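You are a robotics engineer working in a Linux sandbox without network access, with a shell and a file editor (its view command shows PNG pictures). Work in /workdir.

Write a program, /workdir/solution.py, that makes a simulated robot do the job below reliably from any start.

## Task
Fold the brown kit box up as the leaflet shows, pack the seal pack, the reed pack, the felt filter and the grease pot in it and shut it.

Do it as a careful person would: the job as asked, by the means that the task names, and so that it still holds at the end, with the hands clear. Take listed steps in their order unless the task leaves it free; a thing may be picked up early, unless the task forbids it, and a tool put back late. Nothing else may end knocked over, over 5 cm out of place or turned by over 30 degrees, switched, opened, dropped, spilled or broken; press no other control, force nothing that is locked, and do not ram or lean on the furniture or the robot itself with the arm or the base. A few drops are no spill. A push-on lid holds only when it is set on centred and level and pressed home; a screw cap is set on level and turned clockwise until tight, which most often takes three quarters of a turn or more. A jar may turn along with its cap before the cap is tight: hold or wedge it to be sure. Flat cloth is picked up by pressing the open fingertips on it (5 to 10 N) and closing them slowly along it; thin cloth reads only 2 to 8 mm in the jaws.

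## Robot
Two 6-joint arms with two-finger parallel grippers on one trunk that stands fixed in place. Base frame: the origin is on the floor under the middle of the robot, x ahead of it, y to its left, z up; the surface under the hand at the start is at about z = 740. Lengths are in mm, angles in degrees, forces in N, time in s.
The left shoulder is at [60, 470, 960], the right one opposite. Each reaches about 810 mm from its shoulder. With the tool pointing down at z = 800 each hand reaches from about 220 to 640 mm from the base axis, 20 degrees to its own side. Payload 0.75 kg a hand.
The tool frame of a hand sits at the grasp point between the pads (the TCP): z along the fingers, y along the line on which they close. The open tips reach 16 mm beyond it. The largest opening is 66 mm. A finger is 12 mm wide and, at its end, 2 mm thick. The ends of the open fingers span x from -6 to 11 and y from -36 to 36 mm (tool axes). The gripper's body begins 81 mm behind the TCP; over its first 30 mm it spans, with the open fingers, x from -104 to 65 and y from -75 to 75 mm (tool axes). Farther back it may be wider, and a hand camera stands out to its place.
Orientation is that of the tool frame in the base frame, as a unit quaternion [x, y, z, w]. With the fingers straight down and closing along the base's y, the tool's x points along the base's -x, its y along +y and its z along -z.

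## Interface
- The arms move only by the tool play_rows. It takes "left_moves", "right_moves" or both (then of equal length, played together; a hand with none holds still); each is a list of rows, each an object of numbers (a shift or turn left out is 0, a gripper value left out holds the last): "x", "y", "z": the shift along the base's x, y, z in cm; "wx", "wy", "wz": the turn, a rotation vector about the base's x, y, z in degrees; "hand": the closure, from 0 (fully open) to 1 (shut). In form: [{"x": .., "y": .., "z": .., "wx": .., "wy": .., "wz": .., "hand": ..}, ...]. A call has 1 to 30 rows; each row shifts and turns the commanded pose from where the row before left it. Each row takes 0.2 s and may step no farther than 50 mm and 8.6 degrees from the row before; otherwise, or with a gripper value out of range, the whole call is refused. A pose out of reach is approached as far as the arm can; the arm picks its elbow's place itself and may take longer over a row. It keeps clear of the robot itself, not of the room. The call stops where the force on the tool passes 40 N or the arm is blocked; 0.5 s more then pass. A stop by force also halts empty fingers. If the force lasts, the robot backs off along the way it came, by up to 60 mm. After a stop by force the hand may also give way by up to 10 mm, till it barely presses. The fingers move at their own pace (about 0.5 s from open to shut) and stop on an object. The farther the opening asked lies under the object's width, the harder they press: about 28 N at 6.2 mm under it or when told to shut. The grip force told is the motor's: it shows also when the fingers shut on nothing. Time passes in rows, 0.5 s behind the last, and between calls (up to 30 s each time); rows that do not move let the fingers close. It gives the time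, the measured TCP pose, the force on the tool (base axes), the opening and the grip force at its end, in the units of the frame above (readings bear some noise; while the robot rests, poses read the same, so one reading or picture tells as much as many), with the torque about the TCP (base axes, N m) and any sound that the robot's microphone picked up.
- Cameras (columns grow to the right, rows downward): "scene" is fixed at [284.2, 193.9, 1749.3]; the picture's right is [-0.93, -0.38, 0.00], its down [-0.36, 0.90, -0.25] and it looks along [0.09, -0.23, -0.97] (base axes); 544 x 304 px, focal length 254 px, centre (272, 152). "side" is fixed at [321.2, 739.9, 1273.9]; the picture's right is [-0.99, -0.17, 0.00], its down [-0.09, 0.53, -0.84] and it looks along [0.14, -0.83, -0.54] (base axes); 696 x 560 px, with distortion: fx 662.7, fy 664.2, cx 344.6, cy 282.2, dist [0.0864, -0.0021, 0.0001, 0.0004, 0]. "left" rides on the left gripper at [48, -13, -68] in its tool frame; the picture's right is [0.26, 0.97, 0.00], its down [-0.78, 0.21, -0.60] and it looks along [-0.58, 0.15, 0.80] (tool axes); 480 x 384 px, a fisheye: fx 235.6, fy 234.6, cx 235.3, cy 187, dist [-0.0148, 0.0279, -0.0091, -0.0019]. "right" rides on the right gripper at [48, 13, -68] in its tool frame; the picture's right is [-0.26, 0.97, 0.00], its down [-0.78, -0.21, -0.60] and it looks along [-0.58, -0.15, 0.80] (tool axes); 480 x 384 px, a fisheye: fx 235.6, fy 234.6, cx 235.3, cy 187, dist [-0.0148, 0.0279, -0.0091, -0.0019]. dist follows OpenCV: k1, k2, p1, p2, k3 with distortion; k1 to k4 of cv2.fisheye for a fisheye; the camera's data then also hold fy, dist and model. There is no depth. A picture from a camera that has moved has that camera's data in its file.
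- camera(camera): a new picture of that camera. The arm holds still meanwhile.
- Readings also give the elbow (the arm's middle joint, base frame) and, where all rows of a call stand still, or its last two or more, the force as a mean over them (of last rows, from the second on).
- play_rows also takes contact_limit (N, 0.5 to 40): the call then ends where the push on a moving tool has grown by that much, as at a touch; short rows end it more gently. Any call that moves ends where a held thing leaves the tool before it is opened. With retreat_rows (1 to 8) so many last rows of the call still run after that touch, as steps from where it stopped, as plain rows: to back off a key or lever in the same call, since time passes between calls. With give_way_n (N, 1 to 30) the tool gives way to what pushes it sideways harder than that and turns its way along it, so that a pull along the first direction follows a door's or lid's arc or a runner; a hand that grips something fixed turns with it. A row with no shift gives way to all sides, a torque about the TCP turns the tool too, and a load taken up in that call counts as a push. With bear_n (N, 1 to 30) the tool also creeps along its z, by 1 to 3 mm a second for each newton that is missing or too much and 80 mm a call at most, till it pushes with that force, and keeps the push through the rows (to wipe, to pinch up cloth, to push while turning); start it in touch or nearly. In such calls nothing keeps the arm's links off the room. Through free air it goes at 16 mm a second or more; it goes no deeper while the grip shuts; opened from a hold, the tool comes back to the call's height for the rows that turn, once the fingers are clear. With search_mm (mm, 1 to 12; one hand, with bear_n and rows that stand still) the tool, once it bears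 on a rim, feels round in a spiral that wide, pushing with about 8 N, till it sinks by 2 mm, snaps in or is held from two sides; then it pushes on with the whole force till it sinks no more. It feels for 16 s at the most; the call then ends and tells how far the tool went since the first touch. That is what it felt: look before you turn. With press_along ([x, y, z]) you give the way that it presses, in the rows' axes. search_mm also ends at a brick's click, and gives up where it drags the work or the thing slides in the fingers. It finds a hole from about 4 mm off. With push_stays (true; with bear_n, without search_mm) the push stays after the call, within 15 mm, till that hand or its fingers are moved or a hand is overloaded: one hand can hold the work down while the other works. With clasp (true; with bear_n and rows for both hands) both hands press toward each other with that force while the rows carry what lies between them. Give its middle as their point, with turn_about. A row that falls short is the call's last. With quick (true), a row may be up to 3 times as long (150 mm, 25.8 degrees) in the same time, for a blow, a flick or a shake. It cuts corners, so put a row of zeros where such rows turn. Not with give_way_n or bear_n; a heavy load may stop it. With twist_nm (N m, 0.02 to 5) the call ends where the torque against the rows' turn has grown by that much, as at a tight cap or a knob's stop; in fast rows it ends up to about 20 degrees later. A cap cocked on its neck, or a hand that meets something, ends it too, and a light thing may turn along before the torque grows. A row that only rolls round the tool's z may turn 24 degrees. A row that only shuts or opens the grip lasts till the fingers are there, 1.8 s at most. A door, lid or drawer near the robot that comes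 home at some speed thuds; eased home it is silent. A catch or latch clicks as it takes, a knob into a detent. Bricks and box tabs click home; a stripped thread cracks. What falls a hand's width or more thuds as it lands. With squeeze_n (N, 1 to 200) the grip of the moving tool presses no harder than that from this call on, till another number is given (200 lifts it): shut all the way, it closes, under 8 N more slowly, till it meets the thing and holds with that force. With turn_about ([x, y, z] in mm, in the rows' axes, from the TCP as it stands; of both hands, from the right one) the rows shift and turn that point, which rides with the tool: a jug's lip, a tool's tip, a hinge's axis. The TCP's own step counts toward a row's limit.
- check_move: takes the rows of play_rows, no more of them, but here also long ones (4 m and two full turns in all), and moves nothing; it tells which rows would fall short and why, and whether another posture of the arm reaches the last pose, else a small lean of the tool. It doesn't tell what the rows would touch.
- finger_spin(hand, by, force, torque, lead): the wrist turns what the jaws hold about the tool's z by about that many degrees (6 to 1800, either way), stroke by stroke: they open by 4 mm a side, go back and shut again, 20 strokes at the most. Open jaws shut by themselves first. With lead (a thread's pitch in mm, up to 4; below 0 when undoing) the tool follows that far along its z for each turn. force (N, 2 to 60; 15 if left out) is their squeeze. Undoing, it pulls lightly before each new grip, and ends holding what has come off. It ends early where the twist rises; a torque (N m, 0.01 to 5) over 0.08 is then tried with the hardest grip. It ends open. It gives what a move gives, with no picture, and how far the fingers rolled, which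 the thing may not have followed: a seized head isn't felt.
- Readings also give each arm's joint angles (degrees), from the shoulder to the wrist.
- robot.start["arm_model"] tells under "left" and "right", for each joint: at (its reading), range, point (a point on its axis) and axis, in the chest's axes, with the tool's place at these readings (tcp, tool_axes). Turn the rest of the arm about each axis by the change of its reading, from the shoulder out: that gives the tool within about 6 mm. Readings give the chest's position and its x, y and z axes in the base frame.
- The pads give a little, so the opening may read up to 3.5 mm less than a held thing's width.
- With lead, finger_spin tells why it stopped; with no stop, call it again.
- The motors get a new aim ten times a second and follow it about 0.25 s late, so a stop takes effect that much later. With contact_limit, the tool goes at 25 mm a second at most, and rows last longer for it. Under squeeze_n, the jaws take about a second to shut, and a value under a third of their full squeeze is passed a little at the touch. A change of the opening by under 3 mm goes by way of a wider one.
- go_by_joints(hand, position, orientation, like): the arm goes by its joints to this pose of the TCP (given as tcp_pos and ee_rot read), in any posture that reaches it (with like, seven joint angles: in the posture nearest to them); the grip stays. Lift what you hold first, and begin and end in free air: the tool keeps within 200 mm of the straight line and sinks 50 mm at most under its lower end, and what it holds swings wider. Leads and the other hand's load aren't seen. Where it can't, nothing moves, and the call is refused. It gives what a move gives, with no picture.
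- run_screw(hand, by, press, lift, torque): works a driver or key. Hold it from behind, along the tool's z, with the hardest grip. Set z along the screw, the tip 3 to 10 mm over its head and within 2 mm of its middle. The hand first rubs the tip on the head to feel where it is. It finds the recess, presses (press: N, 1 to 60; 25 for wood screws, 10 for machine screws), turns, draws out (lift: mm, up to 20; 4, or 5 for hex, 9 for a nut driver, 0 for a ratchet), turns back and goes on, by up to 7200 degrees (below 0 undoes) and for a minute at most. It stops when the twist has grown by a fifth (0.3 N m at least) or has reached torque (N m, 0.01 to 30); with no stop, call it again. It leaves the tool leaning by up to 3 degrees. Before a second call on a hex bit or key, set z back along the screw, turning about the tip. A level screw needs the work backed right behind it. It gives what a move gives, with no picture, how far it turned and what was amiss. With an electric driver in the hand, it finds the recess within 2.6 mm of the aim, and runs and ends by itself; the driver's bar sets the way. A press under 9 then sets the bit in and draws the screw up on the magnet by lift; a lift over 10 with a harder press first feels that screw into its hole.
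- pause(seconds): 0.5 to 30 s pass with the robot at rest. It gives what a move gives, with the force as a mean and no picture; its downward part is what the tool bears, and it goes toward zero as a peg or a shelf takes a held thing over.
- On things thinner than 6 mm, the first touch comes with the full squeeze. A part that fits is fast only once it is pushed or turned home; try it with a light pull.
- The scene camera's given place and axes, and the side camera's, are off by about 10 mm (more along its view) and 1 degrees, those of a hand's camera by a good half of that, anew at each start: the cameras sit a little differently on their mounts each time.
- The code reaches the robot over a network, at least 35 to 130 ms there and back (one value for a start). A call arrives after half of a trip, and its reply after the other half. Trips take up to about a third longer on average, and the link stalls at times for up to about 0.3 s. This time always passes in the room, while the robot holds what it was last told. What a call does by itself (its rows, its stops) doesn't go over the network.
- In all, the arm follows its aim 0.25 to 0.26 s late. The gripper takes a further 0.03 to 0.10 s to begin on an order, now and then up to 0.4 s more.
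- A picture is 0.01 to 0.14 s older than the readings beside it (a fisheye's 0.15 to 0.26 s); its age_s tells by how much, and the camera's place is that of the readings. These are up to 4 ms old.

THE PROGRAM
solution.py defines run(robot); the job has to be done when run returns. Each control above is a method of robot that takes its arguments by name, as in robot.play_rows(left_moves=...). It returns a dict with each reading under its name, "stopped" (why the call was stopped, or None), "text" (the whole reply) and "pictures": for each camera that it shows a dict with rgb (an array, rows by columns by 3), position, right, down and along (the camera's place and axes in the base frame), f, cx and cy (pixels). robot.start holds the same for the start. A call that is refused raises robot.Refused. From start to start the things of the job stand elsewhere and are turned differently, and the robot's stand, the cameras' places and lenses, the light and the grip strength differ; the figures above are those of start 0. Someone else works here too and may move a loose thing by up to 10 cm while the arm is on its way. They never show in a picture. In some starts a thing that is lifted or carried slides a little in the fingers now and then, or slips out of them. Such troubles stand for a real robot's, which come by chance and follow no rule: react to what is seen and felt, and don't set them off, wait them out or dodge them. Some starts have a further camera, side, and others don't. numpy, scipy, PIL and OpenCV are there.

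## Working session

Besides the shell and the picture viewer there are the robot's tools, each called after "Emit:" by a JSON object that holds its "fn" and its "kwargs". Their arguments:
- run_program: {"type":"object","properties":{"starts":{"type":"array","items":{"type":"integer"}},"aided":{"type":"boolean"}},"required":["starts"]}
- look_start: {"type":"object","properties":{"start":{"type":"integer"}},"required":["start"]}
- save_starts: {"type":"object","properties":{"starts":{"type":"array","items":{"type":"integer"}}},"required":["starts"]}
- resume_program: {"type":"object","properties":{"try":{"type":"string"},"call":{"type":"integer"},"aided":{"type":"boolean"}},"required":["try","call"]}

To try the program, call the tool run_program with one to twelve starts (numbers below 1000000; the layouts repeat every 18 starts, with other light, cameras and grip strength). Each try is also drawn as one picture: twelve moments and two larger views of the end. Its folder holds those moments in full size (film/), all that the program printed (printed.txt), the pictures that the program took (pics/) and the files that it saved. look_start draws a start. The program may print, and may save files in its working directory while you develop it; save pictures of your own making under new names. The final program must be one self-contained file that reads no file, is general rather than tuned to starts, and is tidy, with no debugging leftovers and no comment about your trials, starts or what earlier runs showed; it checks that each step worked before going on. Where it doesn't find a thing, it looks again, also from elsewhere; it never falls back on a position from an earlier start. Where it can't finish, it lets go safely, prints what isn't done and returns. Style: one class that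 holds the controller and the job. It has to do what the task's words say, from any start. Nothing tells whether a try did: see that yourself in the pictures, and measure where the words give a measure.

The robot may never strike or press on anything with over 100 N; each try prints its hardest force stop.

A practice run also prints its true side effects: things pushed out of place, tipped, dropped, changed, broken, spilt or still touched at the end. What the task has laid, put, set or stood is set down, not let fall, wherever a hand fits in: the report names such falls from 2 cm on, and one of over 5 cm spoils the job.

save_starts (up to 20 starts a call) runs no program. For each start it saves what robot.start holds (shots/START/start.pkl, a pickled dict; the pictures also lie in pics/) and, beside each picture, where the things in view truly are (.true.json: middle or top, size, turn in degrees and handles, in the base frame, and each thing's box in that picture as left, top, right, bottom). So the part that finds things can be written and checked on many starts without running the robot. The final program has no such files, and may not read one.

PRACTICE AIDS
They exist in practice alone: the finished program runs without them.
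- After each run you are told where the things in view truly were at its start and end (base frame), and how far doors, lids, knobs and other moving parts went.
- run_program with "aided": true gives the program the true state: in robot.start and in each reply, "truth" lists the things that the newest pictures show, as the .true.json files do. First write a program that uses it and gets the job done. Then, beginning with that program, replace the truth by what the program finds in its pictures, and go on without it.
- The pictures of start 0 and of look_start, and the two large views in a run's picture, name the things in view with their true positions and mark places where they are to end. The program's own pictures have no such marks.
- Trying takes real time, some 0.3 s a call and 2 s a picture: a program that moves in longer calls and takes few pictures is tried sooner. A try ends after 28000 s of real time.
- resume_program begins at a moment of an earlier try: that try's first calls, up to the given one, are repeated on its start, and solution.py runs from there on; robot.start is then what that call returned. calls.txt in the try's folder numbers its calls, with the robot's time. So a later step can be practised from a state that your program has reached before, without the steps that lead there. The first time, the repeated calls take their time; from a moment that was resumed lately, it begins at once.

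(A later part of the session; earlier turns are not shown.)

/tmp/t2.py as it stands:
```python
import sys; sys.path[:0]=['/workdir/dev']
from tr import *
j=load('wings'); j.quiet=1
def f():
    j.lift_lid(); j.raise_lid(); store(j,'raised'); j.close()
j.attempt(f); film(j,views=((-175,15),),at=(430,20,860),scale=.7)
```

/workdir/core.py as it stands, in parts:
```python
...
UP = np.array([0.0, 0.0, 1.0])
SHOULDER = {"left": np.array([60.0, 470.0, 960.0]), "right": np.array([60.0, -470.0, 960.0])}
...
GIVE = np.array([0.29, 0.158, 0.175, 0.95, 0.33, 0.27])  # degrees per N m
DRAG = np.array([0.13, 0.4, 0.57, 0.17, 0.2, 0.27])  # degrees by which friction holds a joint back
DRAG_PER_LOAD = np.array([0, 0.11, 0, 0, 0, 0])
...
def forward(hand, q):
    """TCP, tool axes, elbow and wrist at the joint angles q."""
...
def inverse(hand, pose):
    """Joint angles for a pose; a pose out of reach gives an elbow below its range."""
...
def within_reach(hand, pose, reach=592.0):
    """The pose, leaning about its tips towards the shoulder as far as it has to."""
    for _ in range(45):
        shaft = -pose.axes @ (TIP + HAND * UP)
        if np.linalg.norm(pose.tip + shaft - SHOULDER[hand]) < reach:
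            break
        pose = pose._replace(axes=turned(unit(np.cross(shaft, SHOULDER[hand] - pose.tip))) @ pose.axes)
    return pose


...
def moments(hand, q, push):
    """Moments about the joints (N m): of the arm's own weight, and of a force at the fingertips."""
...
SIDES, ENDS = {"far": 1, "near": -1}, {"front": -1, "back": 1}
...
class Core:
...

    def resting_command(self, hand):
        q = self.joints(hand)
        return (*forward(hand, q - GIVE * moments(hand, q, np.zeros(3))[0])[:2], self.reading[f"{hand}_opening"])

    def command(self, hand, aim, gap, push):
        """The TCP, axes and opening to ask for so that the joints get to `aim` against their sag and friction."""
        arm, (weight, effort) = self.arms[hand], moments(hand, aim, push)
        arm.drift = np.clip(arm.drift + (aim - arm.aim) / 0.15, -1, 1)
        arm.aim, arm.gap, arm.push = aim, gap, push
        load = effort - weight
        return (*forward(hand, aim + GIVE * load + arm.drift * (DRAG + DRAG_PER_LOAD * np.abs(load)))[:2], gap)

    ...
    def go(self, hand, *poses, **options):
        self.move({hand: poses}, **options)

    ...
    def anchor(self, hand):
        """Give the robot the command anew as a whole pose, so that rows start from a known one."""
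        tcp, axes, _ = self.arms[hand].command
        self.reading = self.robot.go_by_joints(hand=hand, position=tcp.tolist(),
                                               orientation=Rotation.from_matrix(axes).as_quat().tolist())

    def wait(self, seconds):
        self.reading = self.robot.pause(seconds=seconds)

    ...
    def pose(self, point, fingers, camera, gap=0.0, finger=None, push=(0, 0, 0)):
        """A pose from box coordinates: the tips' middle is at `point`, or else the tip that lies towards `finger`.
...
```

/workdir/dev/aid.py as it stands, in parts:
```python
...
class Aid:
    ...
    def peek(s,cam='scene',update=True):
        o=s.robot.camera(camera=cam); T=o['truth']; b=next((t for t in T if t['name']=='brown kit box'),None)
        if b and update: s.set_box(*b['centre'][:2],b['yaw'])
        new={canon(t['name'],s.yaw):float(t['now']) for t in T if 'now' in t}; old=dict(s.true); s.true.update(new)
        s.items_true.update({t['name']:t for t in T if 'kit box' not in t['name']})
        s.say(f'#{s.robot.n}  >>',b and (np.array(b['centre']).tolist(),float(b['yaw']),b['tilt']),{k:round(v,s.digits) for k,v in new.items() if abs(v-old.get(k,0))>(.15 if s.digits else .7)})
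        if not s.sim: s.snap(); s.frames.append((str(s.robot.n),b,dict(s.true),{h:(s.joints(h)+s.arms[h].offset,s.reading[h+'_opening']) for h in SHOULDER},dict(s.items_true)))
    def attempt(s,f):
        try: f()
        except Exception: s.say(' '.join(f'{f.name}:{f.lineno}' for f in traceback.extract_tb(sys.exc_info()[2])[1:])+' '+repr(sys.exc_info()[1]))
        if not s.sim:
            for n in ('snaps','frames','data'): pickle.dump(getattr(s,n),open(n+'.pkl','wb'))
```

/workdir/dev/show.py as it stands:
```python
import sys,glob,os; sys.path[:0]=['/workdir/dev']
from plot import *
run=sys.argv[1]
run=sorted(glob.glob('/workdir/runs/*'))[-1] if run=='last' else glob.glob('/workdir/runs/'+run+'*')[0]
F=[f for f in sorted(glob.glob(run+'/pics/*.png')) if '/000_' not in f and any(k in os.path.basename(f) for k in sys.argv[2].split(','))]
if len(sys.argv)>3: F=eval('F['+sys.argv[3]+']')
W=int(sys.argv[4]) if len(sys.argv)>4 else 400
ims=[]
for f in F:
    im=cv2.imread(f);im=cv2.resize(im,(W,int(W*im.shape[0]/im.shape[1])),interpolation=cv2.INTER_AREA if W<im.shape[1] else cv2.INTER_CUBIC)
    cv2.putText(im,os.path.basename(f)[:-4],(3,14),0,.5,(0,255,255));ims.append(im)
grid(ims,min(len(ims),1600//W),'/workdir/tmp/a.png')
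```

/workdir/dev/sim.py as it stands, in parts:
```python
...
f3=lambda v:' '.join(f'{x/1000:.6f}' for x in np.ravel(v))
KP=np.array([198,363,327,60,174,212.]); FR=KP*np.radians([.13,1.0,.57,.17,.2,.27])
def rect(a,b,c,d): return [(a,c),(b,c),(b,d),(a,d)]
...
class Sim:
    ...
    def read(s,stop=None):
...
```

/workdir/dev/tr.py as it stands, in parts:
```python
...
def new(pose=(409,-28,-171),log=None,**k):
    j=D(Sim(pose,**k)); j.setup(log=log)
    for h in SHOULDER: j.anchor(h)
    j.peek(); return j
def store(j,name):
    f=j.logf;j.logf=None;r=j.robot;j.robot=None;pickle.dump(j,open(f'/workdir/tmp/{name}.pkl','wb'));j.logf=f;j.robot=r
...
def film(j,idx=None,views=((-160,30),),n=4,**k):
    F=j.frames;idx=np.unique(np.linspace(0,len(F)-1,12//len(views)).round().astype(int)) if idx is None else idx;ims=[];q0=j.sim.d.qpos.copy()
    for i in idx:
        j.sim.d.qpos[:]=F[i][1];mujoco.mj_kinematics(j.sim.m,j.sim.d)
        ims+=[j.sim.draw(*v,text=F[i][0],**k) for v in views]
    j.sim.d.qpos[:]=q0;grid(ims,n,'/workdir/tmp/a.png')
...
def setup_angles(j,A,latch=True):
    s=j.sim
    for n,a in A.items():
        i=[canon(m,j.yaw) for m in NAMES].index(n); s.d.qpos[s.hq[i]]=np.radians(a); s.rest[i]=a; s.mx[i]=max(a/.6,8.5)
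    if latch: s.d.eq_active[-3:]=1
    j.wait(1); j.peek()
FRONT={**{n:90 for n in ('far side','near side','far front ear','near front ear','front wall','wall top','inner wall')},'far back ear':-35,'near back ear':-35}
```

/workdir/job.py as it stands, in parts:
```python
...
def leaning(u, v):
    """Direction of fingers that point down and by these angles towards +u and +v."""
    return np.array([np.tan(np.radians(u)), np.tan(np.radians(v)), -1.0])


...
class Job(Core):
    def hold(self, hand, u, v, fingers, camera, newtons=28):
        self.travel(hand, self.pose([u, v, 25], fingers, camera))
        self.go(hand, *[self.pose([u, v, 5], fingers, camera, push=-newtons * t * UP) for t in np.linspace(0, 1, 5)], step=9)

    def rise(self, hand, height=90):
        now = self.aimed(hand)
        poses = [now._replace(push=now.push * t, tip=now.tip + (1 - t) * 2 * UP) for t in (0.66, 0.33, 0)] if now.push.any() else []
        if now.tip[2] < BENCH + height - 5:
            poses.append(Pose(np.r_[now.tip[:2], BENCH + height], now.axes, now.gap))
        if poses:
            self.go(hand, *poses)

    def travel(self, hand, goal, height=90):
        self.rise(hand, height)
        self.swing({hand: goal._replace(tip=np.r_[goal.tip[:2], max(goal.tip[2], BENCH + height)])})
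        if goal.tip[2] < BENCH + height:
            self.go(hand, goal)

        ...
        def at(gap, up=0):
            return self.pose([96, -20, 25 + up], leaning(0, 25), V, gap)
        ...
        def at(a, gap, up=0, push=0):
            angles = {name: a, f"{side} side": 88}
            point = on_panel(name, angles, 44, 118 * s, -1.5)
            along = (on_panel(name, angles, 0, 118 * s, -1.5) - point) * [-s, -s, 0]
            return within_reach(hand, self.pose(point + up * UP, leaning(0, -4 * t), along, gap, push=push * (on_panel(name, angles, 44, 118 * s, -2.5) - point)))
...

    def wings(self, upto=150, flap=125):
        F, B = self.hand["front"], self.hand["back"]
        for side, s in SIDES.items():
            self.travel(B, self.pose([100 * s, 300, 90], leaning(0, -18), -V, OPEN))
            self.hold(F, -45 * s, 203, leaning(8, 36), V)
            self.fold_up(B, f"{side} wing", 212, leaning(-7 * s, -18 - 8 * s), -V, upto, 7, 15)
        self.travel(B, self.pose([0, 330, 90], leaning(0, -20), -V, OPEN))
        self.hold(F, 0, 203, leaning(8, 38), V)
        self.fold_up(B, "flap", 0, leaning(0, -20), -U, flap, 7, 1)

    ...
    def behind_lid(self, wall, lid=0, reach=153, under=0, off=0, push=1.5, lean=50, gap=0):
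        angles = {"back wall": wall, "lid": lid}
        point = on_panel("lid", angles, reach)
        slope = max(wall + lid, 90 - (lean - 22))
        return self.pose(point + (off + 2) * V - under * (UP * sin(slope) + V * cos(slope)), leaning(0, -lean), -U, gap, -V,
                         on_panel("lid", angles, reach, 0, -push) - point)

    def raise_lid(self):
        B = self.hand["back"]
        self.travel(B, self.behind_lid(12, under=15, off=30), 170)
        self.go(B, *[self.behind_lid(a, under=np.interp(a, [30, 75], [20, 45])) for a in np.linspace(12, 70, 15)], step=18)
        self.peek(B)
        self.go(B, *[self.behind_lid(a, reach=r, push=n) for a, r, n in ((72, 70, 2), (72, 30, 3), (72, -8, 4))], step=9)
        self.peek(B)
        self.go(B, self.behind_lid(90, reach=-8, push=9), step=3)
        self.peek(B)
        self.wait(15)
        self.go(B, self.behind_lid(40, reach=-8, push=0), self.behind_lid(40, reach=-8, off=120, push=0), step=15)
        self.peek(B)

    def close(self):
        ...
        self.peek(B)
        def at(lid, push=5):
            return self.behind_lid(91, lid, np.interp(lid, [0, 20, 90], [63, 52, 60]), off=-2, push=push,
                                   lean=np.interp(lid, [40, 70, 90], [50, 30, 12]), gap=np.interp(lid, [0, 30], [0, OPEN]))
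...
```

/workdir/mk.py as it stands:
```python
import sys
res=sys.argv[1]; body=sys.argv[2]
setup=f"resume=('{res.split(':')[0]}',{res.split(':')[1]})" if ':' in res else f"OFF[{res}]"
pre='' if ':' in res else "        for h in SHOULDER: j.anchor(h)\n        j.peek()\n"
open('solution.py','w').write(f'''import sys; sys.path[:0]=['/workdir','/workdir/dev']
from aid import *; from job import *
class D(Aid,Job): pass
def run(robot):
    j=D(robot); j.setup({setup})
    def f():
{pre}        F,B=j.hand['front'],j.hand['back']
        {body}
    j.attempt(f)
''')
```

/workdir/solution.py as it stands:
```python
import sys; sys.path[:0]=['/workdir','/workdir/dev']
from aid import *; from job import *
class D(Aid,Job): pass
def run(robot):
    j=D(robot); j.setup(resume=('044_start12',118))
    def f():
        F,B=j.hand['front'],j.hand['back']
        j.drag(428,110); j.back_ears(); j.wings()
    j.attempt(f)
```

```bash
cd /workdir; python3 - <<'E'
s=open('core.py').read()
s=s.replace("DRAG = np.array","SAG = np.array([0, 0.2, 0.13, 0.4, 0.2, 0])  # the same under the arm's own weight\nDRAG = np.array")
s=s.replace("DRAG = np.array([0.13, 0.4, 0.57, 0.17, 0.2, 0.27])","DRAG = np.array([0.1, 0.38, 0.5, 0.17, 0.2, 0.2])")
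s=s.replace("q - GIVE * moments(hand, q, np.zeros(3))[0]","q - SAG * moments(hand, q, np.zeros(3))[0]")
s=s.replace("""        load = effort - weight
        return (*forward(hand, aim + GIVE * load + arm.drift * (DRAG + DRAG_PER_LOAD * np.abs(load)))[:2], gap)""","""        drag = arm.drift * (DRAG + DRAG_PER_LOAD * np.abs(effort - weight))
        return (*forward(hand, aim + GIVE * effort - SAG * weight + drag)[:2], gap)""")
s=s.replace("""    def resting_command(self, hand):
""","""    def resting_command(self, hand):
        self.arms[hand].anchored = False
""")
s=s.replace("""        tcp, axes, _ = self.arms[hand].command
""","""        tcp, axes, _ = self.arms[hand].command
        self.arms[hand].anchored = True
""")
open('core.py','w').write(s)
s=open('job.py').read()
s=s.replace("""        self.rise(hand, height)
""","""        self.rise(hand, height)
        if not getattr(self.arms[hand], "anchored", False):
            self.anchor(hand)
""")
s=s.replace("self.hold(F, -45 * s, 203, leaning(8, 36), V)","self.hold(F, -22 * s, 186, leaning(12, 30), V)").replace('wing", 212, leaning(-7 * s, -18 - 8 * s)','wing", 222, leaning(-7 * s, -22 - 4 * s)')
a=s.index("    def raise_lid(self"); b=s.index("        def at(lid, push=5)")
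s=s[:a]+'''    def push_lid_up(self, start):
        B = self.hand["back"]
        self.go(B, *[self.behind_lid(a, under=np.interp(a, [15, 60, 90], [45, 60, 55])) for a in np.arange(start, 91, 4)], step=18)
        self.peek(B)
        self.go(B, self.behind_lid(90, reach=45, push=3), step=9)
        self.peek(B)

    def raise_lid(self):
        B = self.hand["back"]
        self.travel(B, self.behind_lid(15, under=45, off=60), 170)
        self.push_lid_up(15)
        self.wait(15)
        self.go(B, self.behind_lid(90, reach=30, off=200, push=0), step=25)
        self.peek(B)

    def close(self):
        F, B = self.hand["front"], self.hand["back"]
        self.push_lid_up(40)
'''+s[b:]
s=s.replace("np.interp(lid, [0, 20, 90], [63, 52, 60])","np.interp(lid, [0, 40, 90], [45, 48, 60])")
open('job.py','w').write(s)
s=open('dev/sim.py').read()
s=s.replace("KP=np.array([198,363,327,60,174,212.]); FR=KP*np.radians([.13,1.0,.57,.17,.2,.27])","KP=np.array([198,320,380,100,220,212.]); FR=KP*np.radians([.1,1.1,.5,.17,.2,.2])")
open('dev/sim.py','w').write(s)
E
cat > /tmp/t.py <<'E'
import sys; sys.path[:0]=['/workdir/dev']
from tr import *
j=new((430,110,180)); j.quiet=1; setup_angles(j,{**FRONT,'far back ear':85,'near back ear':85})
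def f():
    j.wings(); store(j,'wings')
j.attempt(f); film(j,views=((-160,30),),at=(430,-20,800),scale=.7)
E
python3 /tmp/t.py; python3 /tmp/t2.py
```

```text
#3  >> ([430.0, 110.0, 741.5], -180.0, 0) {}
#5  >> ([430.0, 110.0, 741.5], -180.0, 0) {'near side': 90, 'near front ear': 90, 'near back ear': 85, 'far side': 90, 'far front ear': 90, 'far back ear': 85, 'front wall': 90, 'wall top': 90, 'inner wall': 90}
#15  >> ([429.6, 110.0, 741.5], 179.9, 0) {'far wing': 27}
#17  >> ([429.6, 109.9, 741.5], 179.9, 0) {'far wing': 10}
#21  >> ([429.4, 109.9, 741.5], 179.8, 0) {'far wing': 67}
#23  >> ([429.4, 109.9, 741.5], 179.8, 0) {'far wing': 144}
#26  >> ([429.4, 109.9, 741.5], 179.8, 0) {'far wing': 86}
#37  >> ([430.0, 110.1, 741.5], 180.0, 0) {'near wing': 29}
#39  >> ([430.0, 110.1, 741.5], 180.0, 0) {'near wing': 11}
#43  >> ([430.3, 110.1, 741.5], 180.0, 0) {'near wing': 67}
#45  >> ([430.4, 110.2, 741.5], -180.0, 0) {'near wing': 146}
#48  >> ([430.4, 110.2, 741.5], -180.0, 0) {'near wing': 87}
#59  >> ([430.5, 111.2, 741.5], -180.0, 0) {'flap': 31}
#61  >> ([430.5, 111.2, 741.5], -180.0, 0) {'flap': 13}
#65  >> ([430.5, 111.5, 741.5], -180.0, 0) {'flap': 64}
#67  >> ([430.5, 111.8, 741.5], -179.9, 0) {'flap': 121}
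#70  >> ([430.5, 111.8, 741.5], -179.9, 0) {'flap': 64}
#6  >> ([430.5, 111.9, 741.6], -179.9, 0) {}
#10  >> ([430.9, 112.3, 744.4], -179.8, 2) {'back wall': 30, 'lid': 10, 'flap': 59}
#13  >> ([430.8, 113.0, 742.6], -179.7, 1) {'back wall': 14, 'lid': 1, 'flap': 64}
#18  >> ([430.8, 114.1, 744.5], -179.7, 2) {'near back ear': 89, 'far back ear': 89, 'back wall': 75, 'lid': 13}
#20  >> ([431.0, 114.9, 741.4], -179.4, 0) {'back wall': 84, 'lid': 12}
#23  >> ([431.0, 115.1, 741.9], -179.4, 0) {'near back ear': 87, 'far back ear': 87, 'back wall': 46, 'lid': 3}
#25  >> ([431.0, 115.4, 743.3], -179.5, 1) {'near back ear': 89, 'far back ear': 89, 'back wall': 79, 'lid': 10}
#27  >> ([430.9, 115.7, 741.4], -179.4, 0) {'back wall': 85}
#29  >> ([430.9, 116.2, 742.4], -179.5, 1) {'back wall': 90, 'lid': 31}
#31  >> ([431.0, 116.5, 742.5], -179.4, 1) {'lid': 40, 'far wing': 87}
#33  >> ([431.1, 116.9, 742.7], -179.4, 1) {'lid': 57, 'near wing': 88, 'far wing': 88}
#37  >> ([431.3, 124.7, 741.5], -179.5, 0) {'lid': 64}
#39  >> ([431.4, 124.9, 741.5], -179.5, 0) {'flap': 105}
#41  >> ([433.1, 129.3, 741.5], -179.1, 0) {'lid': 73, 'flap': 111}
  range right [50.5 64.1 11.3  7.4 64.  44.5] [53.1 75.3 34.4 16.9 84.  52. ]
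f:5 close:243 go:276 move:273 play:32 play:238 Setback('the right arm cannot reach')
```

```bash
cd /workdir; sed -i 's/430,110,180/428,65,180/' /tmp/t.py; python3 - <<'E'
s=open('job.py').read()
s=s.replace('''        self.travel(hand, self.pose([u, v, 25], fingers, camera))
        self.go(hand, *[self.pose([u, v, 5], fingers, camera, push=-newtons * t * UP) for t in np.linspace(0, 1, 5)], step=9)''','''        pose = within_reach(hand, self.pose([u, v, 5], fingers, camera))
        self.travel(hand, pose._replace(tip=pose.tip + 20 * UP))
        self.go(hand, *[pose._replace(push=-newtons * t * UP) for t in np.linspace(0, 1, 5)], step=9)''')
open('job.py','w').write(s)
E
python3 /tmp/t.py | grep -v '>>'; python3 /tmp/t2.py | tail -8;  python3 mk.py 044_start12:118 "j.drag(428,65); j.back_ears(); j.wings(); j.lift_lid(); j.raise_lid()"
```

```text
  range left [ -54.1   68.2   36.4  -12.1   41.8 -134.6] [ -54.1   69.8   37.   -11.8   42.8 -134.3]
f:5 wings:181 hold:17 go:276 move:273 play:32 play:238 Setback('the left arm cannot reach')
#29  >> ([430.9, 116.2, 742.4], -179.5, 1) {'back wall': 90, 'lid': 31}
#31  >> ([431.0, 116.5, 742.5], -179.4, 1) {'lid': 40, 'far wing': 87}
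#33  >> ([431.1, 116.9, 742.7], -179.4, 1) {'lid': 57, 'near wing': 88, 'far wing': 88}
#37  >> ([431.3, 124.7, 741.5], -179.5, 0) {'lid': 64}
#39  >> ([431.4, 124.9, 741.5], -179.5, 0) {'flap': 105}
#41  >> ([433.1, 129.3, 741.5], -179.1, 0) {'lid': 73, 'flap': 111}
  range right [50.5 64.1 11.3  7.4 64.  44.5] [53.1 75.3 34.4 16.9 84.  52. ]
f:5 close:244 go:276 move:273 play:32 play:238 Setback('the right arm cannot reach')
```

Emit:
{"fn": "resume_program", "kwargs": {"try": "044_start12", "call": 118, "aided": true}}

```text
start 12: the program ran to its end; ended at 456 s after 60 calls; force stops 0; side effects: none; picture: runs/046_start12/film.png
truly, at the start (base frame, mm): brown kit box middle [409.0, -28.0, 741.0], turned -171.0 degrees; seal pack middle [495.0, 354.0, 750.0], turned -125.0 degrees; brown kit box inside top [409.0, -30.0, 743.0], turned -171.0 degrees; reed pack middle [653.0, 356.0, 749.0], turned -38.0 degrees; felt filter middle [459.0, -431.0, 750.0], turned 19.0 degrees; grease pot middle [387.0, -447.0, 750.0], turned -8.0 degrees; brown kit box inner wall middle [383.0, 137.0, 741.0], turned to -0.0 degrees (shut 90.0, open 0.0); brown kit box wall top middle [388.0, 108.0, 741.0], turned to -0.0 degrees (shut 90.0, open 0.0); brown kit box front wall middle [392.0, 79.0, 741.0], turned to -0.0 degrees (shut 90.0, open 0.0); brown kit box right front ear middle [276.0, 59.0, 741.0], turned to -0.0 degrees (shut 90.0, open 0.0); brown kit box right back ear middle [309.0, -153.0, 741.0], turned to 0.0 degrees (shut 90.0, open 0.0); brown kit box right side middle [292.0, -47.0, 741.0], turned to 0.0 degrees (shut 90.0, open 0.0); brown kit box left front ear middle [509.0, 96.0, 741.0], turned to -0.0 degrees (shut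 90.0, open 0.0); brown kit box right lid wing middle [337.0, -257.0, 741.0], turned to 0.0 degrees (shut 90.0, open 0.0); brown kit box back wall middle [426.0, -135.0, 741.0], turned to -0.0 degrees (shut 90.0, open 0.0); brown kit box lid middle [442.0, -237.0, 741.0], turned to 0.0 degrees (shut 90.0, open 0.0)
truly, at the end (base frame, mm): brown kit box middle [428.0, 64.0, 742.0], turned 178.0 degrees; seal pack middle [495.0, 354.0, 750.0], turned -125.0 degrees; brown kit box inside top [428.0, 62.0, 743.0], turned 178.0 degrees; reed pack middle [653.0, 356.0, 749.0], turned -38.0 degrees; felt filter middle [459.0, -431.0, 750.0], turned 19.0 degrees; grease pot middle [387.0, -447.0, 750.0], turned -8.0 degrees; brown kit box lid middle [422.0, -147.0, 741.0], turned to 0.0 degrees (shut 90.0, open 0.0); brown kit box back wall middle [425.0, -44.0, 742.0], turned to -0.1 degrees (shut 90.0, open 0.0); brown kit box left lid wing middle [508.0, -153.0, 762.0], turned to 92.1 degrees (shut 90.0, open 0.0); brown kit box left back ear middle [488.0, -18.0, 767.0], turned to 86.9 degrees (shut 90.0, open 0.0); brown kit box right back ear middle [363.0, -13.0, 769.0], turned to 88.7 degrees (shut 90.0, open 0.0); brown kit box right lid wing middle [315.0, -148.0, 742.0], turned to 0.2 degrees (shut 90.0, open 0.0); brown kit box lid flap middle [419.0, -246.0, 742.0], turned to 0.1 degrees (shut 90.0, open 0.0); brown kit box left side middle [519.0, 61.0, 768.0], turned to 91.4 degrees (shut 90.0, open 0.0); brown kit box right side middle [336.0, 67.0, 768.0], turned to 88.8 degrees (shut 90.0, open 0.0); brown kit box inner wall middle [430.0, 139.0, 769.0], turned to 97.0 degrees (shut 90.0, open 0.0)
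truly, parts that move: brown kit box inner wall turns from 90 (shut) to 0 (open) degrees: -0 at the start, -0 to 98.1 on the way, 97 at the end; brown kit box wall top turns from 90 (shut) to 0 (open) degrees: -0 at the start, -0 to 82.3 on the way, 82.1 at the end; brown kit box front wall turns from 90 (shut) to 0 (open) degrees: -0 at the start, -0 to 89.6 on the way, 89.5 at the end; brown kit box right front ear turns from 90 (shut) to 0 (open) degrees: -0 at the start, -0 to 89.6 on the way, 89.6 at the end; brown kit box right back ear turns from 90 (shut) to 0 (open) degrees: 0 at the start, -31.7 to 148.6 on the way, 88.7 at the end; brown kit box right side turns from 90 (shut) to 0 (open) degrees: 0 at the start, 0 to 90.1 on the way, 88.8 at the end; brown kit box left front ear turns from 90 (shut) to 0 (open) degrees: -0 at the start, -0 to 89.6 on the way, 89.6 at the end; brown kit box right lid wing turns from 90 (shut) to 0 (open) degrees: 0 at the start, 0 to 0.2 on the way, 0.2 at the end
```

```bash
cd /workdir; ./L | grep -v "travel\|rise:" | cut -c1-170
```

```text
#125 300s drag:157 F [  1. -78.  24.] e [ 0.9 -0.1 -1. ] f [-0.  1.  6.] g8
#126 301s drag:159 F [  0. -77.  24.] e [ 0.4  0.6 -0.5] f [ 9. 10. -4.] g8
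#127 303s drag:160 F [  3. -77.  90.] e [2.5 1.4 0.4] f [-1. -2. -6.] g40
#128  >> ([428.0, 64.0, 742.0], -180.0, 0) {}
#132 313s steady:169 F [ -1. -58.  49.] e [-1.1 -0.3 -6.6] f [2. 2. 8.] g0
#133  >> ([428.0, 64.0, 742.0], -180.0, 0) {}
#138 333s twist_ear:99 B [67. 43. 30.] e [ 2.  -0.1  1. ] f [-16.  17.   1.] g6
#139  >> ([428.0, 64.0, 741.0], -180.0, 0) {'far back ear': 145, 'far side': 92}
#141 352s twist_ear:102 B [50. 87. 95.] e [0.9 1.3 0.9] f [-2.  1. -6.] g30
#142  >> ([428.0, 65.0, 741.0], -180.0, 0) {'far back ear': 87}
#147 368s twist_ear:99 B [-67.  42.  29.] e [-1.6 -1.5  0.4] f [-9. 16.  1.] g5
#148  >> ([428.0, 65.0, 742.0], -180.0, 0) {'near back ear': 147}
#150 388s twist_ear:102 B [-48.  84.  93.] e [ 0.7 -1.4 -1.6] f [-1.  1. -5.] g30
#151  >> ([427.0, 65.0, 741.0], 180.0, 0) {'near back ear': 89, 'near side': 89}
#157 407s hold:17 F [-25. 187.   1.] e [-3.2  0.8 -4.2] f [10. 17. 18.] g0
#160 412s engage:46 B [112. 221.   7.] e [ 2.4 -1.4  2.3] f [-1.  2.  8.] g65
#161 414s engage:47 B [ 99. 222.   7.] e [-0.6  0.4  2.4] f [18. -1.  4.] g66
#163  >> ([428.0, 64.0, 742.0], 179.0, 0) {'far wing': 18}
#165  >> ([428.0, 64.0, 742.0], 179.0, 0) {'far wing': 3}
#166 421s engage:46 B [112. 221.   7.] e [ 2.4 -0.9  2.3] f [-2.  2.  6.] g66
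#167 423s engage:47 B [ 99. 223.   8.] e [-0.7  0.6  3.2] f [17. -2.  2.] g66
#168 426s fold_up:66 B [ 78. 224.  42.] e [7.5 1.7 5.7] f [19. -5. -2.] g66
#169  >> ([428.0, 64.0, 742.0], 178.0, 0) {'far wing': 55}
#170 429s fold_up:68 B [ 29. 221.  28.] e [ 2.3 -0.6  3.9] f [ 6. -0.  4.] g66
#171  >> ([428.0, 64.0, 742.0], 178.0, 0) {'far wing': 148}
#173 447s fold_up:71 B [ 75. 220.  86.] e [-2.1 -2.4 -0.3] f [-1.  0. -4.] g66
#174  >> ([428.0, 64.0, 742.0], 178.0, 0) {'far wing': 92}
  range left [ -57.1   67.5   37.4   -6.6   40.  -131.7] [ -57.1   69.    37.9   -6.3   41.  -131.4]
#178 456s hold:17 F [ 22. 186.  24.] e [ 0.5 -0.4 -1.2] f [-10. -14.   3.] g0
f:8 wings:181 hold:17 go:276 move:273 play:32 play:238 Setback('the left arm cannot reach')
```

```bash
cd /workdir; python3 - <<'E'
s=open('core.py').read()
s=s.replace("        if np.linalg.norm(pose.tip + shaft - SHOULDER[hand]) < reach:","        if np.linalg.norm(pose.tip + shaft - SHOULDER[hand]) < reach and inverse(hand, pose)[1] < 65:")
open('core.py','w').write(s)
s=open('job.py').read()
s=s.replace("def wings(self, upto=150, flap=125):","def wings(self, upto=150, flap=125, skip=0):").replace("        for side, s in SIDES.items():\n            self.travel(B, self.pose([100","        for side, s in list(SIDES.items())[skip:]:\n            self.travel(B, self.pose([100")
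open('job.py','w').write(s)
E
python3 /tmp/t.py | grep -v '>>'; python3 /tmp/t2.py | tail -8;  python3 mk.py 046_start12:174 "j.wings(skip=1); j.lift_lid(); j.raise_lid(); j.close()"
```

```text
  !! J5 engage:46 right 15
  !! J5 engage:47 right 15
  !! J5 prise:53 right 16
  !! J5 engage:46 right 15
  !! J5 engage:47 right 16
  !! J5 fold_up:66 right 16
  !! HIT travel:33 {'left bigcam/right back ear': 0}
  !! HIT hold:17 {'left bigcam/right back ear': 4}
  !! HIT travel:31 {'left bigcam/right back ear': 0}
  !! HIT travel:33 {'left bigcam/right back ear': 0}
  !! HIT engage:46 {'left bigcam/right back ear': 0}
  !! HIT engage:47 {'left bigcam/right back ear': 0}
  !! HIT prise:53 {'left bigcam/right back ear': 0}
  !! HIT prise:56 {'left bigcam/right back ear': 0}
  !! HIT engage:46 {'left bigcam/right back ear': 0}
  !! HIT engage:47 {'left bigcam/right back ear': 0}
  !! HIT fold_up:66 {'left bigcam/right back ear': 0}
  !! HIT fold_up:68 {'left bigcam/right back ear': 0}
  !! HIT fold_up:71 {'left bigcam/right back ear': 0}
#29  >> ([427.9, 70.0, 742.6], -179.8, 1) {'back wall': 90, 'lid': 30}
#31  >> ([428.1, 70.5, 743.2], -179.7, 1) {'lid': 37}
#33  >> ([433.3, 75.9, 741.4], -176.8, 0) {'far wing': 83}
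#37  >> ([434.9, 98.9, 741.4], -176.8, 0) {}
#39  >> ([435.1, 99.6, 741.4], -176.8, 0) {}
#41  >> ([439.5, 127.1, 741.4], -176.4, 0) {}
  range right [48.7 61.9 11.3  7.9 63.1 39.2] [52.2 75.5 38.9 18.5 84.5 48.4]
f:5 close:244 go:276 move:273 play:32 play:238 Setback('the right arm cannot reach')
```

```bash
cd /workdir; sed -i 's/self.hold(F, -22 \* s, 186, leaning(12, 30), V)/self.hold(F, -5 - 15 * s, 182, leaning(14, 31), V)/; s/leaning(-7 \* s, -22 - 4 \* s)/leaning(-7 * s, -20 - 5 * s)/; s/self.hold(F, 0, 203, leaning(8, 38), V)/self.hold(F, 5, 192, leaning(14, 33), V)/' job.py; python3 /tmp/t.py | grep -v '>>'
```

```text
(no output)
```

Emit:
{"fn": "resume_program", "kwargs": {"try": "046_start12", "call": 174, "aided": true}}

```text
start 12: the program ran to its end; ended at 631 s after 85 calls; force stops 0; side effects: kit box lid is still touched; picture: runs/047_start12/film.png
truly, at the start (base frame, mm): brown kit box middle [409.0, -28.0, 741.0], turned -171.0 degrees; seal pack middle [495.0, 354.0, 750.0], turned -125.0 degrees; brown kit box inside top [409.0, -30.0, 743.0], turned -171.0 degrees; reed pack middle [653.0, 356.0, 749.0], turned -38.0 degrees; felt filter middle [459.0, -431.0, 750.0], turned 19.0 degrees; grease pot middle [387.0, -447.0, 750.0], turned -8.0 degrees; brown kit box inner wall middle [383.0, 137.0, 741.0], turned to -0.0 degrees (shut 90.0, open 0.0); brown kit box wall top middle [388.0, 108.0, 741.0], turned to -0.0 degrees (shut 90.0, open 0.0); brown kit box front wall middle [392.0, 79.0, 741.0], turned to -0.0 degrees (shut 90.0, open 0.0); brown kit box right front ear middle [276.0, 59.0, 741.0], turned to -0.0 degrees (shut 90.0, open 0.0); brown kit box right back ear middle [309.0, -153.0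, 741.0], turned to 0.0 degrees (shut 90.0, open 0.0); brown kit box right side middle [292.0, -47.0, 741.0], turned to 0.0 degrees (shut 90.0, open 0.0); brown kit box left front ear middle [509.0, 96.0, 741.0], turned to -0.0 degrees (shut 90.0, open 0.0); brown kit box right lid wing middle [337.0, -257.0, 741.0], turned to 0.0 degrees (shut 90.0, open 0.0); brown kit box back wall middle [426.0, -135.0, 741.0], turned to -0.0 degrees (shut 90.0, open 0.0); brown kit box lid middle [442.0, -237.0, 741.0], turned to 0.0 degrees (shut 90.0, open 0.0)
truly, at the end (base frame, mm): brown kit box middle [440.0, 183.0, 741.0], turned -177.0 degrees; seal pack middle [495.0, 354.0, 750.0], turned -125.0 degrees; brown kit box inside top [440.0, 182.0, 743.0], turned -177.0 degrees; reed pack middle [653.0, 356.0, 749.0], turned -38.0 degrees; felt filter middle [459.0, -431.0, 750.0], turned 19.0 degrees; grease pot middle [387.0, -447.0, 750.0], turned -8.0 degrees; brown kit box wall top middle [436.0, 262.0, 795.0], turned to 82.1 degrees (shut 90.0, open 0.0); brown kit box back wall middle [444.0, 102.0, 768.0], turned to 90.5 degrees (shut 90.0, open 0.0); brown kit box front wall middle [436.0, 265.0, 768.0], turned to 89.5 degrees (shut 90.0, open 0.0); brown kit box inner wall middle [437.0, 258.0, 769.0], turned to 97.0 degrees (shut 90.0, open 0.0); brown kit box lid middle [442.0, 138.0, 863.0], turned to 27.0 degrees (shut 90.0, open 0.0); brown kit box right back ear middle [381.0, 103.0, 769.0], turned to 90.1 degrees (shut 90.0, open 0.0); brown kit box left front ear middle [498.0, 265.0, 768.0], turned to 89.6 degrees (shut 90.0, open 0.0); brown kit box left back ear middle [505.0, 108.0, 768.0], turned to 90.0 degrees (shut 90.0, open 0.0); brown kit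 box right front ear middle [374.0, 259.0, 769.0], turned to 89.6 degrees (shut 90.0, open 0.0); brown kit box right lid wing middle [354.0, 153.0, 856.0], turned to 90.0 degrees (shut 90.0, open 0.0)
truly, parts that move: brown kit box inner wall turns from 90 (shut) to 0 (open) degrees: -0 at the start, -0 to 98.1 on the way, 97 at the end; brown kit box wall top turns from 90 (shut) to 0 (open) degrees: -0 at the start, -0 to 82.4 on the way, 82.1 at the end; brown kit box front wall turns from 90 (shut) to 0 (open) degrees: -0 at the start, -0 to 90.5 on the way, 89.5 at the end; brown kit box right front ear turns from 90 (shut) to 0 (open) degrees: -0 at the start, -0 to 89.6 on the way, 89.6 at the end; brown kit box right back ear turns from 90 (shut) to 0 (open) degrees: 0 at the start, -31.7 to 148.6 on the way, 90.1 at the end; brown kit box right side turns from 90 (shut) to 0 (open) degrees: 0 at the start, 0 to 90.1 on the way, 88.9 at the end; brown kit box left front ear turns from 90 (shut) to 0 (open) degrees: -0 at the start, -0 to 89.6 on the way, 89.6 at the end; brown kit box right lid wing turns from 90 (shut) to 0 (open) degrees: 0 at the start, 0 to 150.9 on the way, 90 at the end
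```

```bash
cd /workdir; ./L | grep -v "travel:.. [FB]\| rise:" | cut -c1-170
```

```text
#179 458s hold:17 F [ 10. 181.   0.] e [-0.3 -0.5 -4.5] f [10. 13. 20.] g0
#182 463s engage:46 B [-110.  221.    7.] e [-1.2 -1.   1.5] f [ 2.  3. 20.] g66
  !! J5 engage:46 right 15
#183 465s engage:47 B [-98. 219.   7.] e [ 0.9 -2.9  1.7] f [-21.   8.  17.] g66
  !! J5 engage:47 right 16
#184 469s prise:53 B [-93. 220.  25.] e [ 1.3 -2.5 -1.6] f [-14.  -2.  -8.] g66
  !! J5 prise:53 right 16
#185  >> ([428.0, 64.0, 742.0], 178.0, 0) {'near wing': 24}
#186 471s prise:56 B [-108.  222.   26.] e [ 0.8  0.1 -1.5] f [ 8. -7. -6.] g66
#187  >> ([428.0, 64.0, 742.0], 178.0, 0) {'near wing': 6}
#188 472s engage:46 B [-111.  222.    7.] e [-1.9  0.5  1.6] f [-1.  4. 14.] g66
  !! J5 engage:46 right 15
#189 474s engage:47 B [-96. 221.   7.] e [ 3.  -1.3  1.7] f [-13.   5.   8.] g66
  !! J5 engage:47 right 16
#190 477s fold_up:66 B [-76. 219.  36.] e [-5.  -2.6 -0.4] f [-10.   2.  -2.] g66
  !! J5 fold_up:66 right 16
#191  >> ([428.0, 64.0, 742.0], 178.0, 0) {'near wing': 60}
#192 480s fold_up:68 B [-26. 220.  27.] e [ 0.2 -2.1  2.2] f [-9.  3.  8.] g66
#193  >> ([428.0, 64.0, 742.0], 178.0, 0) {'near wing': 147}
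#195 498s fold_up:71 B [-77. 222.  86.] e [ 0.1 -0.4  0.6] f [ 4. -3. -4.] g66
#196  >> ([428.0, 64.0, 742.0], 178.0, 0) {'near wing': 90}
#201 508s hold:17 F [  2. 194.   0.] e [-2.9  1.9 -4.7] f [11. 16. 18.] g0
#204 516s engage:46 B [  0. 312.  13.] e [0.3 0.4 0.3] f [ 3.  1. 14.] g66
#205 518s engage:47 B [  3. 301.  13.] e [ 2.8 -0.8  0.9] f [-9. 18. 11.] g66
#206 522s prise:53 B [ -4. 282.  39.] e [ -3.9 -14.9   4.4] f [-2.  0. -5.] g66
#207  >> ([428.0, 65.0, 742.0], 179.0, 0) {'flap': 1}
#208 524s prise:56 B [ -0. 311.  34.] e [-0.  -1.3 -0.9] f [ 8. -5. -5.] g66
#209  >> ([428.0, 65.0, 742.0], 179.0, 0) {}
#210 525s engage:46 B [  0. 311.  14.] e [ 0.3 -0.6  1.3] f [ 1. -1. 10.] g65
#211 527s engage:47 B [  1. 301.  13.] e [ 1.3 -0.7  0.8] f [-7. 18.  9.] g66
#212 531s prise:53 B [  2. 296.  34.] e [ 1.8 -1.1 -0.5] f [-2. 14. -3.] g66
#213  >> ([428.0, 66.0, 742.0], 179.0, 0) {'flap': 29}
#214 533s prise:56 B [ -1. 310.  34.] e [-0.8 -2.  -1. ] f [10. -5. -5.] g66
#215  >> ([428.0, 66.0, 742.0], 179.0, 0) {'flap': 13}
#216 534s engage:46 B [  0. 312.  13.] e [ 0.3 -0.2  0.6] f [ 2. -2. 10.] g65
#217 536s engage:47 B [  0. 298.  14.] e [ 0.1 -4.3  1.4] f [-6. 14. 10.] g66
#218 539s fold_up:66 B [ -1. 273.  43.] e [-1.1 -0.4 -0.9] f [-1.  3. -9.] g66
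#219  >> ([428.0, 66.0, 741.0], 179.0, 0) {'flap': 66}
#220 542s fold_up:68 B [ -1. 239.  42.] e [-0.6 -0.3  0.5] f [-8.  9.  3.] g66
#221  >> ([428.0, 66.0, 742.0], 179.0, 0) {'flap': 127}
#223 546s fold_up:71 B [ -0. 290.  88.] e [-0.4  0.6 -2.1] f [-1.  0. -6.] g66
#224  >> ([428.0, 66.0, 742.0], 179.0, 0) {'flap': 69}
#229 561s steady:169 F [  0. -58.  50.] e [ 0.1 -0.4 -6.5] f [2. 1. 8.] g0
#230  >> ([428.0, 66.0, 742.0], 179.0, 0) {}
#233 568s lift_lid:194 B [  2. 234. 158.] e [1.9 2.5 0.6] f [-9. 11. -1.] g2
#234  >> ([428.0, 66.0, 742.0], 179.0, 0) {'flap': 56, 'lid': 15}
#236 579s lift_lid:197 B [ -1. 264. 163.] e [-1.1 -2.4 -0.3] f [-0. -0. -6.] g50
#237  >> ([428.0, 66.0, 741.0], 179.0, 0) {'flap': 62, 'lid': -2}
#241 593s push_lid_up:209 B [ -0.  94. 152.] e [-0.4  0.8 -0.2] f [-8.  9.  2.] g0
#242  >> ([434.0, 149.0, 742.0], 178.0, 0) {'lid': 16, 'back wall': 47, 'far back ear': 88}
#243 596s push_lid_up:211 B [ -1.  83. 102.] e [-0.6 -1.9  2.7] f [-8. 12.  4.] g0
#244  >> ([434.0, 149.0, 741.0], 178.0, 0) {'lid': 11, 'back wall': 86, 'near back ear': 89, 'far back ear': 89}
#246 614s raise_lid:219 B [ -1. 284.  84.] e [-1.5 -1.4 -1. ] f [ 9. -4. -6.] g0
#247  >> ([434.0, 149.0, 741.0], 178.0, 0) {'far back ear': 88, 'back wall': 41}
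#248 618s push_lid_up:209 B [  2.  92. 152.] e [ 1.7  1.7 -0.4] f [-10.  10.  -0.] g0
#249  >> ([434.0, 149.0, 741.0], 178.0, 0) {'lid': 8, 'back wall': 82, 'far back ear': 89}
#250 620s push_lid_up:211 B [ -2.  84. 100.] e [-2.1 -1.   0.2] f [-6.  8.  4.] g0
#251  >> ([434.0, 149.0, 741.0], 178.0, 0) {'lid': 9, 'back wall': 86}
#252 623s close:229 B [-2. 77. 72.] e [-1.9 -1.6  1.4] f [-9. 12.  5.] g65
#253  >> ([434.0, 148.0, 744.0], 178.0, 2) {'back wall': 90, 'lid': 36, 'near back ear': 90}
#254 625s close:229 B [ 2. 74. 67.] e [1.7 2.9 0.8] f [-12.  20.   8.] g65
#255  >> ([437.0, 151.0, 742.0], 179.0, 1) {'lid': 38, 'far back ear': 92, 'near back ear': 92, 'front wall': 90}
#256 627s close:229 B [11. 74. 69.] e [11.3 10.6  5.7] f [-16.  33.  13.] g64
#257  >> ([446.0, 158.0, 741.0], -177.0, 0) {'back wall': 91, 'lid': 38, 'near back ear': 112, 'far back ear': 112}
#259 631s close:235 F [   1. -127.   74.] e [ 0.9  3.2 -1.5] f [ 9.  2. -6.] g0
  range right [46.7 64.7 19.9 27.3 54.3 33.7] [47.9 72.5 36.8 34.5 64.7 41.8]
#259 631s close:236 B [-13.  69.  67.] e [ 0.7 -1.5  3.5] f [-4.  7.  4.] g66
f:8 close:236 go:276 move:273 play:32 play:238 Setback('the right arm cannot reach')
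```

```bash
cd /workdir; cat > /tmp/look.txt <<'E'
for v in (leaning(25,45),leaning(-10,45)):
            j.travel(F,j.pose([-v[0]*60,-20,62],v,V,OPEN),62); j.peek(F)
        j.peek('side')
E
python3 mk.py 047_start12:255 "j.digits=1; $(cat /tmp/look.txt)"; python3 dev/show.py 047 right -8: 400
```

```text
(no output)
```

View /workdir/runs/047_start12/film.png

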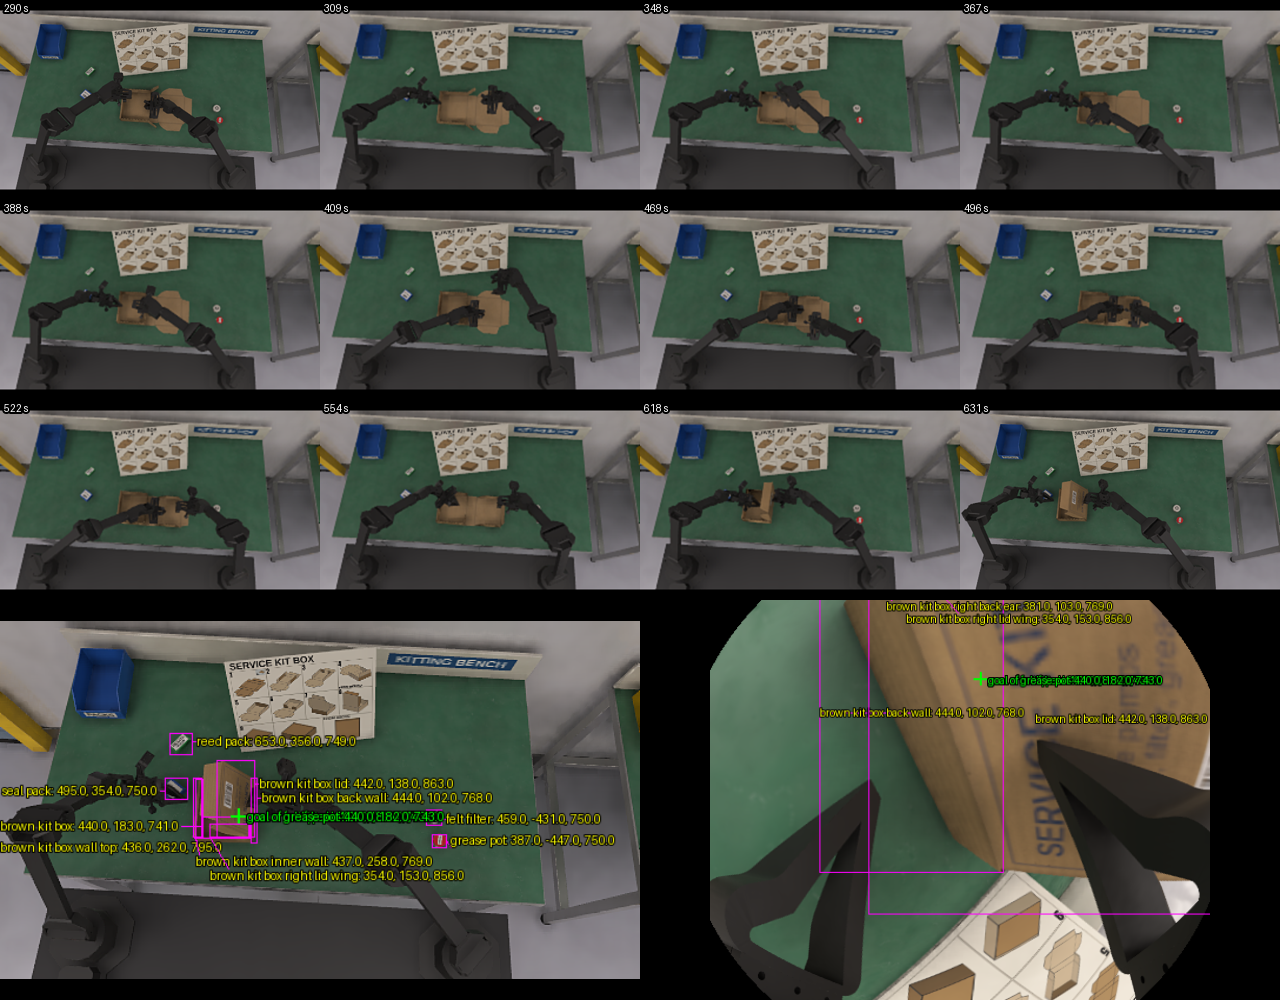

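```bash
cd /workdir; cat > /tmp/look.txt <<'E'
j.true={}; j.peek('side'); j.rise(F,80)
        for u in (80,-80):
            j.travel(F,j.pose([u,-50,75],leaning(0,25),-V-.5*U,OPEN),70); j.peek(F)
E
python3 mk.py 047_start12:253 "j.digits=1; $(cat /tmp/look.txt)"
```

```text
(no output)
```

Emit:
{"fn": "resume_program", "kwargs": {"try": "047_start12", "call": 253, "aided": true}}

```text
start 12: the program ran to its end; ended at 632 s after 6 calls; force stops 0; side effects: kit box lid is still touched; picture: runs/048_start12/film.png
truly, at the start (base frame, mm): brown kit box middle [409.0, -28.0, 741.0], turned -171.0 degrees; seal pack middle [495.0, 354.0, 750.0], turned -125.0 degrees; brown kit box inside top [409.0, -30.0, 743.0], turned -171.0 degrees; reed pack middle [653.0, 356.0, 749.0], turned -38.0 degrees; felt filter middle [459.0, -431.0, 750.0], turned 19.0 degrees; grease pot middle [387.0, -447.0, 750.0], turned -8.0 degrees; brown kit box inner wall middle [383.0, 137.0, 741.0], turned to -0.0 degrees (shut 90.0, open 0.0); brown kit box wall top middle [388.0, 108.0, 741.0], turned to -0.0 degrees (shut 90.0, open 0.0); brown kit box front wall middle [392.0, 79.0, 741.0], turned to -0.0 degrees (shut 90.0, open 0.0); brown kit box right front ear middle [276.0, 59.0, 741.0], turned to -0.0 degrees (shut 90.0, open 0.0); brown kit box right back ear middle [309.0, -153.0, 741.0], turned to 0.0 degrees (shut 90.0, open 0.0); brown kit box right side middle [292.0, -47.0, 741.0], turned to 0.0 degrees (shut 90.0, open 0.0); brown kit box left front ear middle [509.0, 96.0, 741.0], turned to -0.0 degrees (shut 90.0, open 0.0); brown kit box right lid wing middle [337.0, -257.0, 741.0], turned to 0.0 degrees (shut 90.0, open 0.0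); brown kit box back wall middle [426.0, -135.0, 741.0], turned to -0.0 degrees (shut 90.0, open 0.0); brown kit box lid middle [442.0, -237.0, 741.0], turned to 0.0 degrees (shut 90.0, open 0.0)
truly, at the end (base frame, mm): brown kit box middle [436.0, 213.0, 741.0], turned 178.0 degrees; seal pack middle [495.0, 354.0, 750.0], turned -125.0 degrees; brown kit box inside top [436.0, 211.0, 743.0], turned 178.0 degrees; reed pack middle [653.0, 356.0, 749.0], turned -38.0 degrees; felt filter middle [459.0, -431.0, 750.0], turned 19.0 degrees; grease pot middle [387.0, -447.0, 750.0], turned -8.0 degrees; brown kit box lid middle [432.0, 93.0, 864.0], turned to 17.1 degrees (shut 90.0, open 0.0); brown kit box right front ear middle [376.0, 293.0, 769.0], turned to 89.6 degrees (shut 90.0, open 0.0); brown kit box back wall middle [433.0, 119.0, 765.0], turned to 62.6 degrees (shut 90.0, open 0.0); brown kit box right side middle [344.0, 216.0, 768.0], turned to 88.9 degrees (shut 90.0, open 0.0); brown kit box wall top middle [438.0, 292.0, 795.0], turned to 81.8 degrees (shut 90.0, open 0.0); brown kit box inner wall middle [438.0, 288.0, 769.0], turned to 97.3 degrees (shut 90.0, open 0.0); brown kit box front wall middle [439.0, 295.0, 768.0], turned to 89.5 degrees (shut 90.0, open 0.0); brown kit box left back ear middle [495.0, 132.0, 767.0], turned to 88.6 degrees (shut 90.0, open 0.0); brown kit box right back ear middle [371.0, 136.0, 769.0], turned to 88.4 degrees (shut 90.0, open 0.0); brown kit box left lid wing middle [519.0, 110.0, 871.0], turned to 92.0 degrees (shut 90.0, open 0.0)
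truly, parts that move: brown kit box inner wall turns from 90 (shut) to 0 (open) degrees: -0 at the start, -0 to 97.3 on the way, 97.3 at the end; brown kit box wall top turns from 90 (shut) to 0 (open) degrees: -0 at the start, -0 to 82.4 on the way, 81.8 at the end; brown kit box front wall turns from 90 (shut) to 0 (open) degrees: -0 at the start, -0 to 89.5 on the way, 89.5 at the end; brown kit box right front ear turns from 90 (shut) to 0 (open) degrees: -0 at the start, -0 to 89.6 on the way, 89.6 at the end; brown kit box right back ear turns from 90 (shut) to 0 (open) degrees: 0 at the start, 0 to 90.1 on the way, 88.4 at the end; brown kit box right side turns from 90 (shut) to 0 (open) degrees: 0 at the start, 0 to 88.9 on the way, 88.9 at the end; brown kit box left front ear turns from 90 (shut) to 0 (open) degrees: -0 at the start, -0 to -0 on the way, -0 at the end; brown kit box right lid wing turns from 90 (shut) to 0 (open) degrees: 0 at the start, 0 to 150.9 on the way, 90 at the end
```

```bash
cd /workdir; ./L | cut -c1-270; python3 dev/show.py last left,side -3: 530
```

```text
#254  >> ([434.0, 148.0, 744.0], 178.0, 2) {'back wall': 90.5, 'lid': 35.9, 'far back ear': 90.1, 'near back ear': 90.1, 'inner wall': 97.0, 'wall top': 82.2, 'far side': 91.0, 'near side': 88.9, 'far wing': 92.0, 'near wing': 90.0}
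#255 625s rise:25 F [-2. 25. 79.] e [ 1.8  0.3 -1.3] f [ 9.  4. -6.] g0
#256 628s travel:31 F [ 81. -49.  74.] e [ 0.7  1.1 -1.5] f [-11.  -5.   2.] g66
#257  >> ([436.0, 208.0, 741.0], 178.0, 0) {'lid': 17.5, 'back wall': 65.0, 'far back ear': 88.7, 'near back ear': 88.5, 'wall top': 81.8, 'inner wall': 97.3, 'front wall': 89.5}
#258 632s travel:31 F [-80. -48.  73.] e [ 0.2  1.5 -1.9] f [ 5.  3. -5.] g66
#259  >> ([436.0, 213.0, 741.0], 178.0, 0) {'lid': 17.1, 'near front ear': 89.6, 'back wall': 62.6}
```

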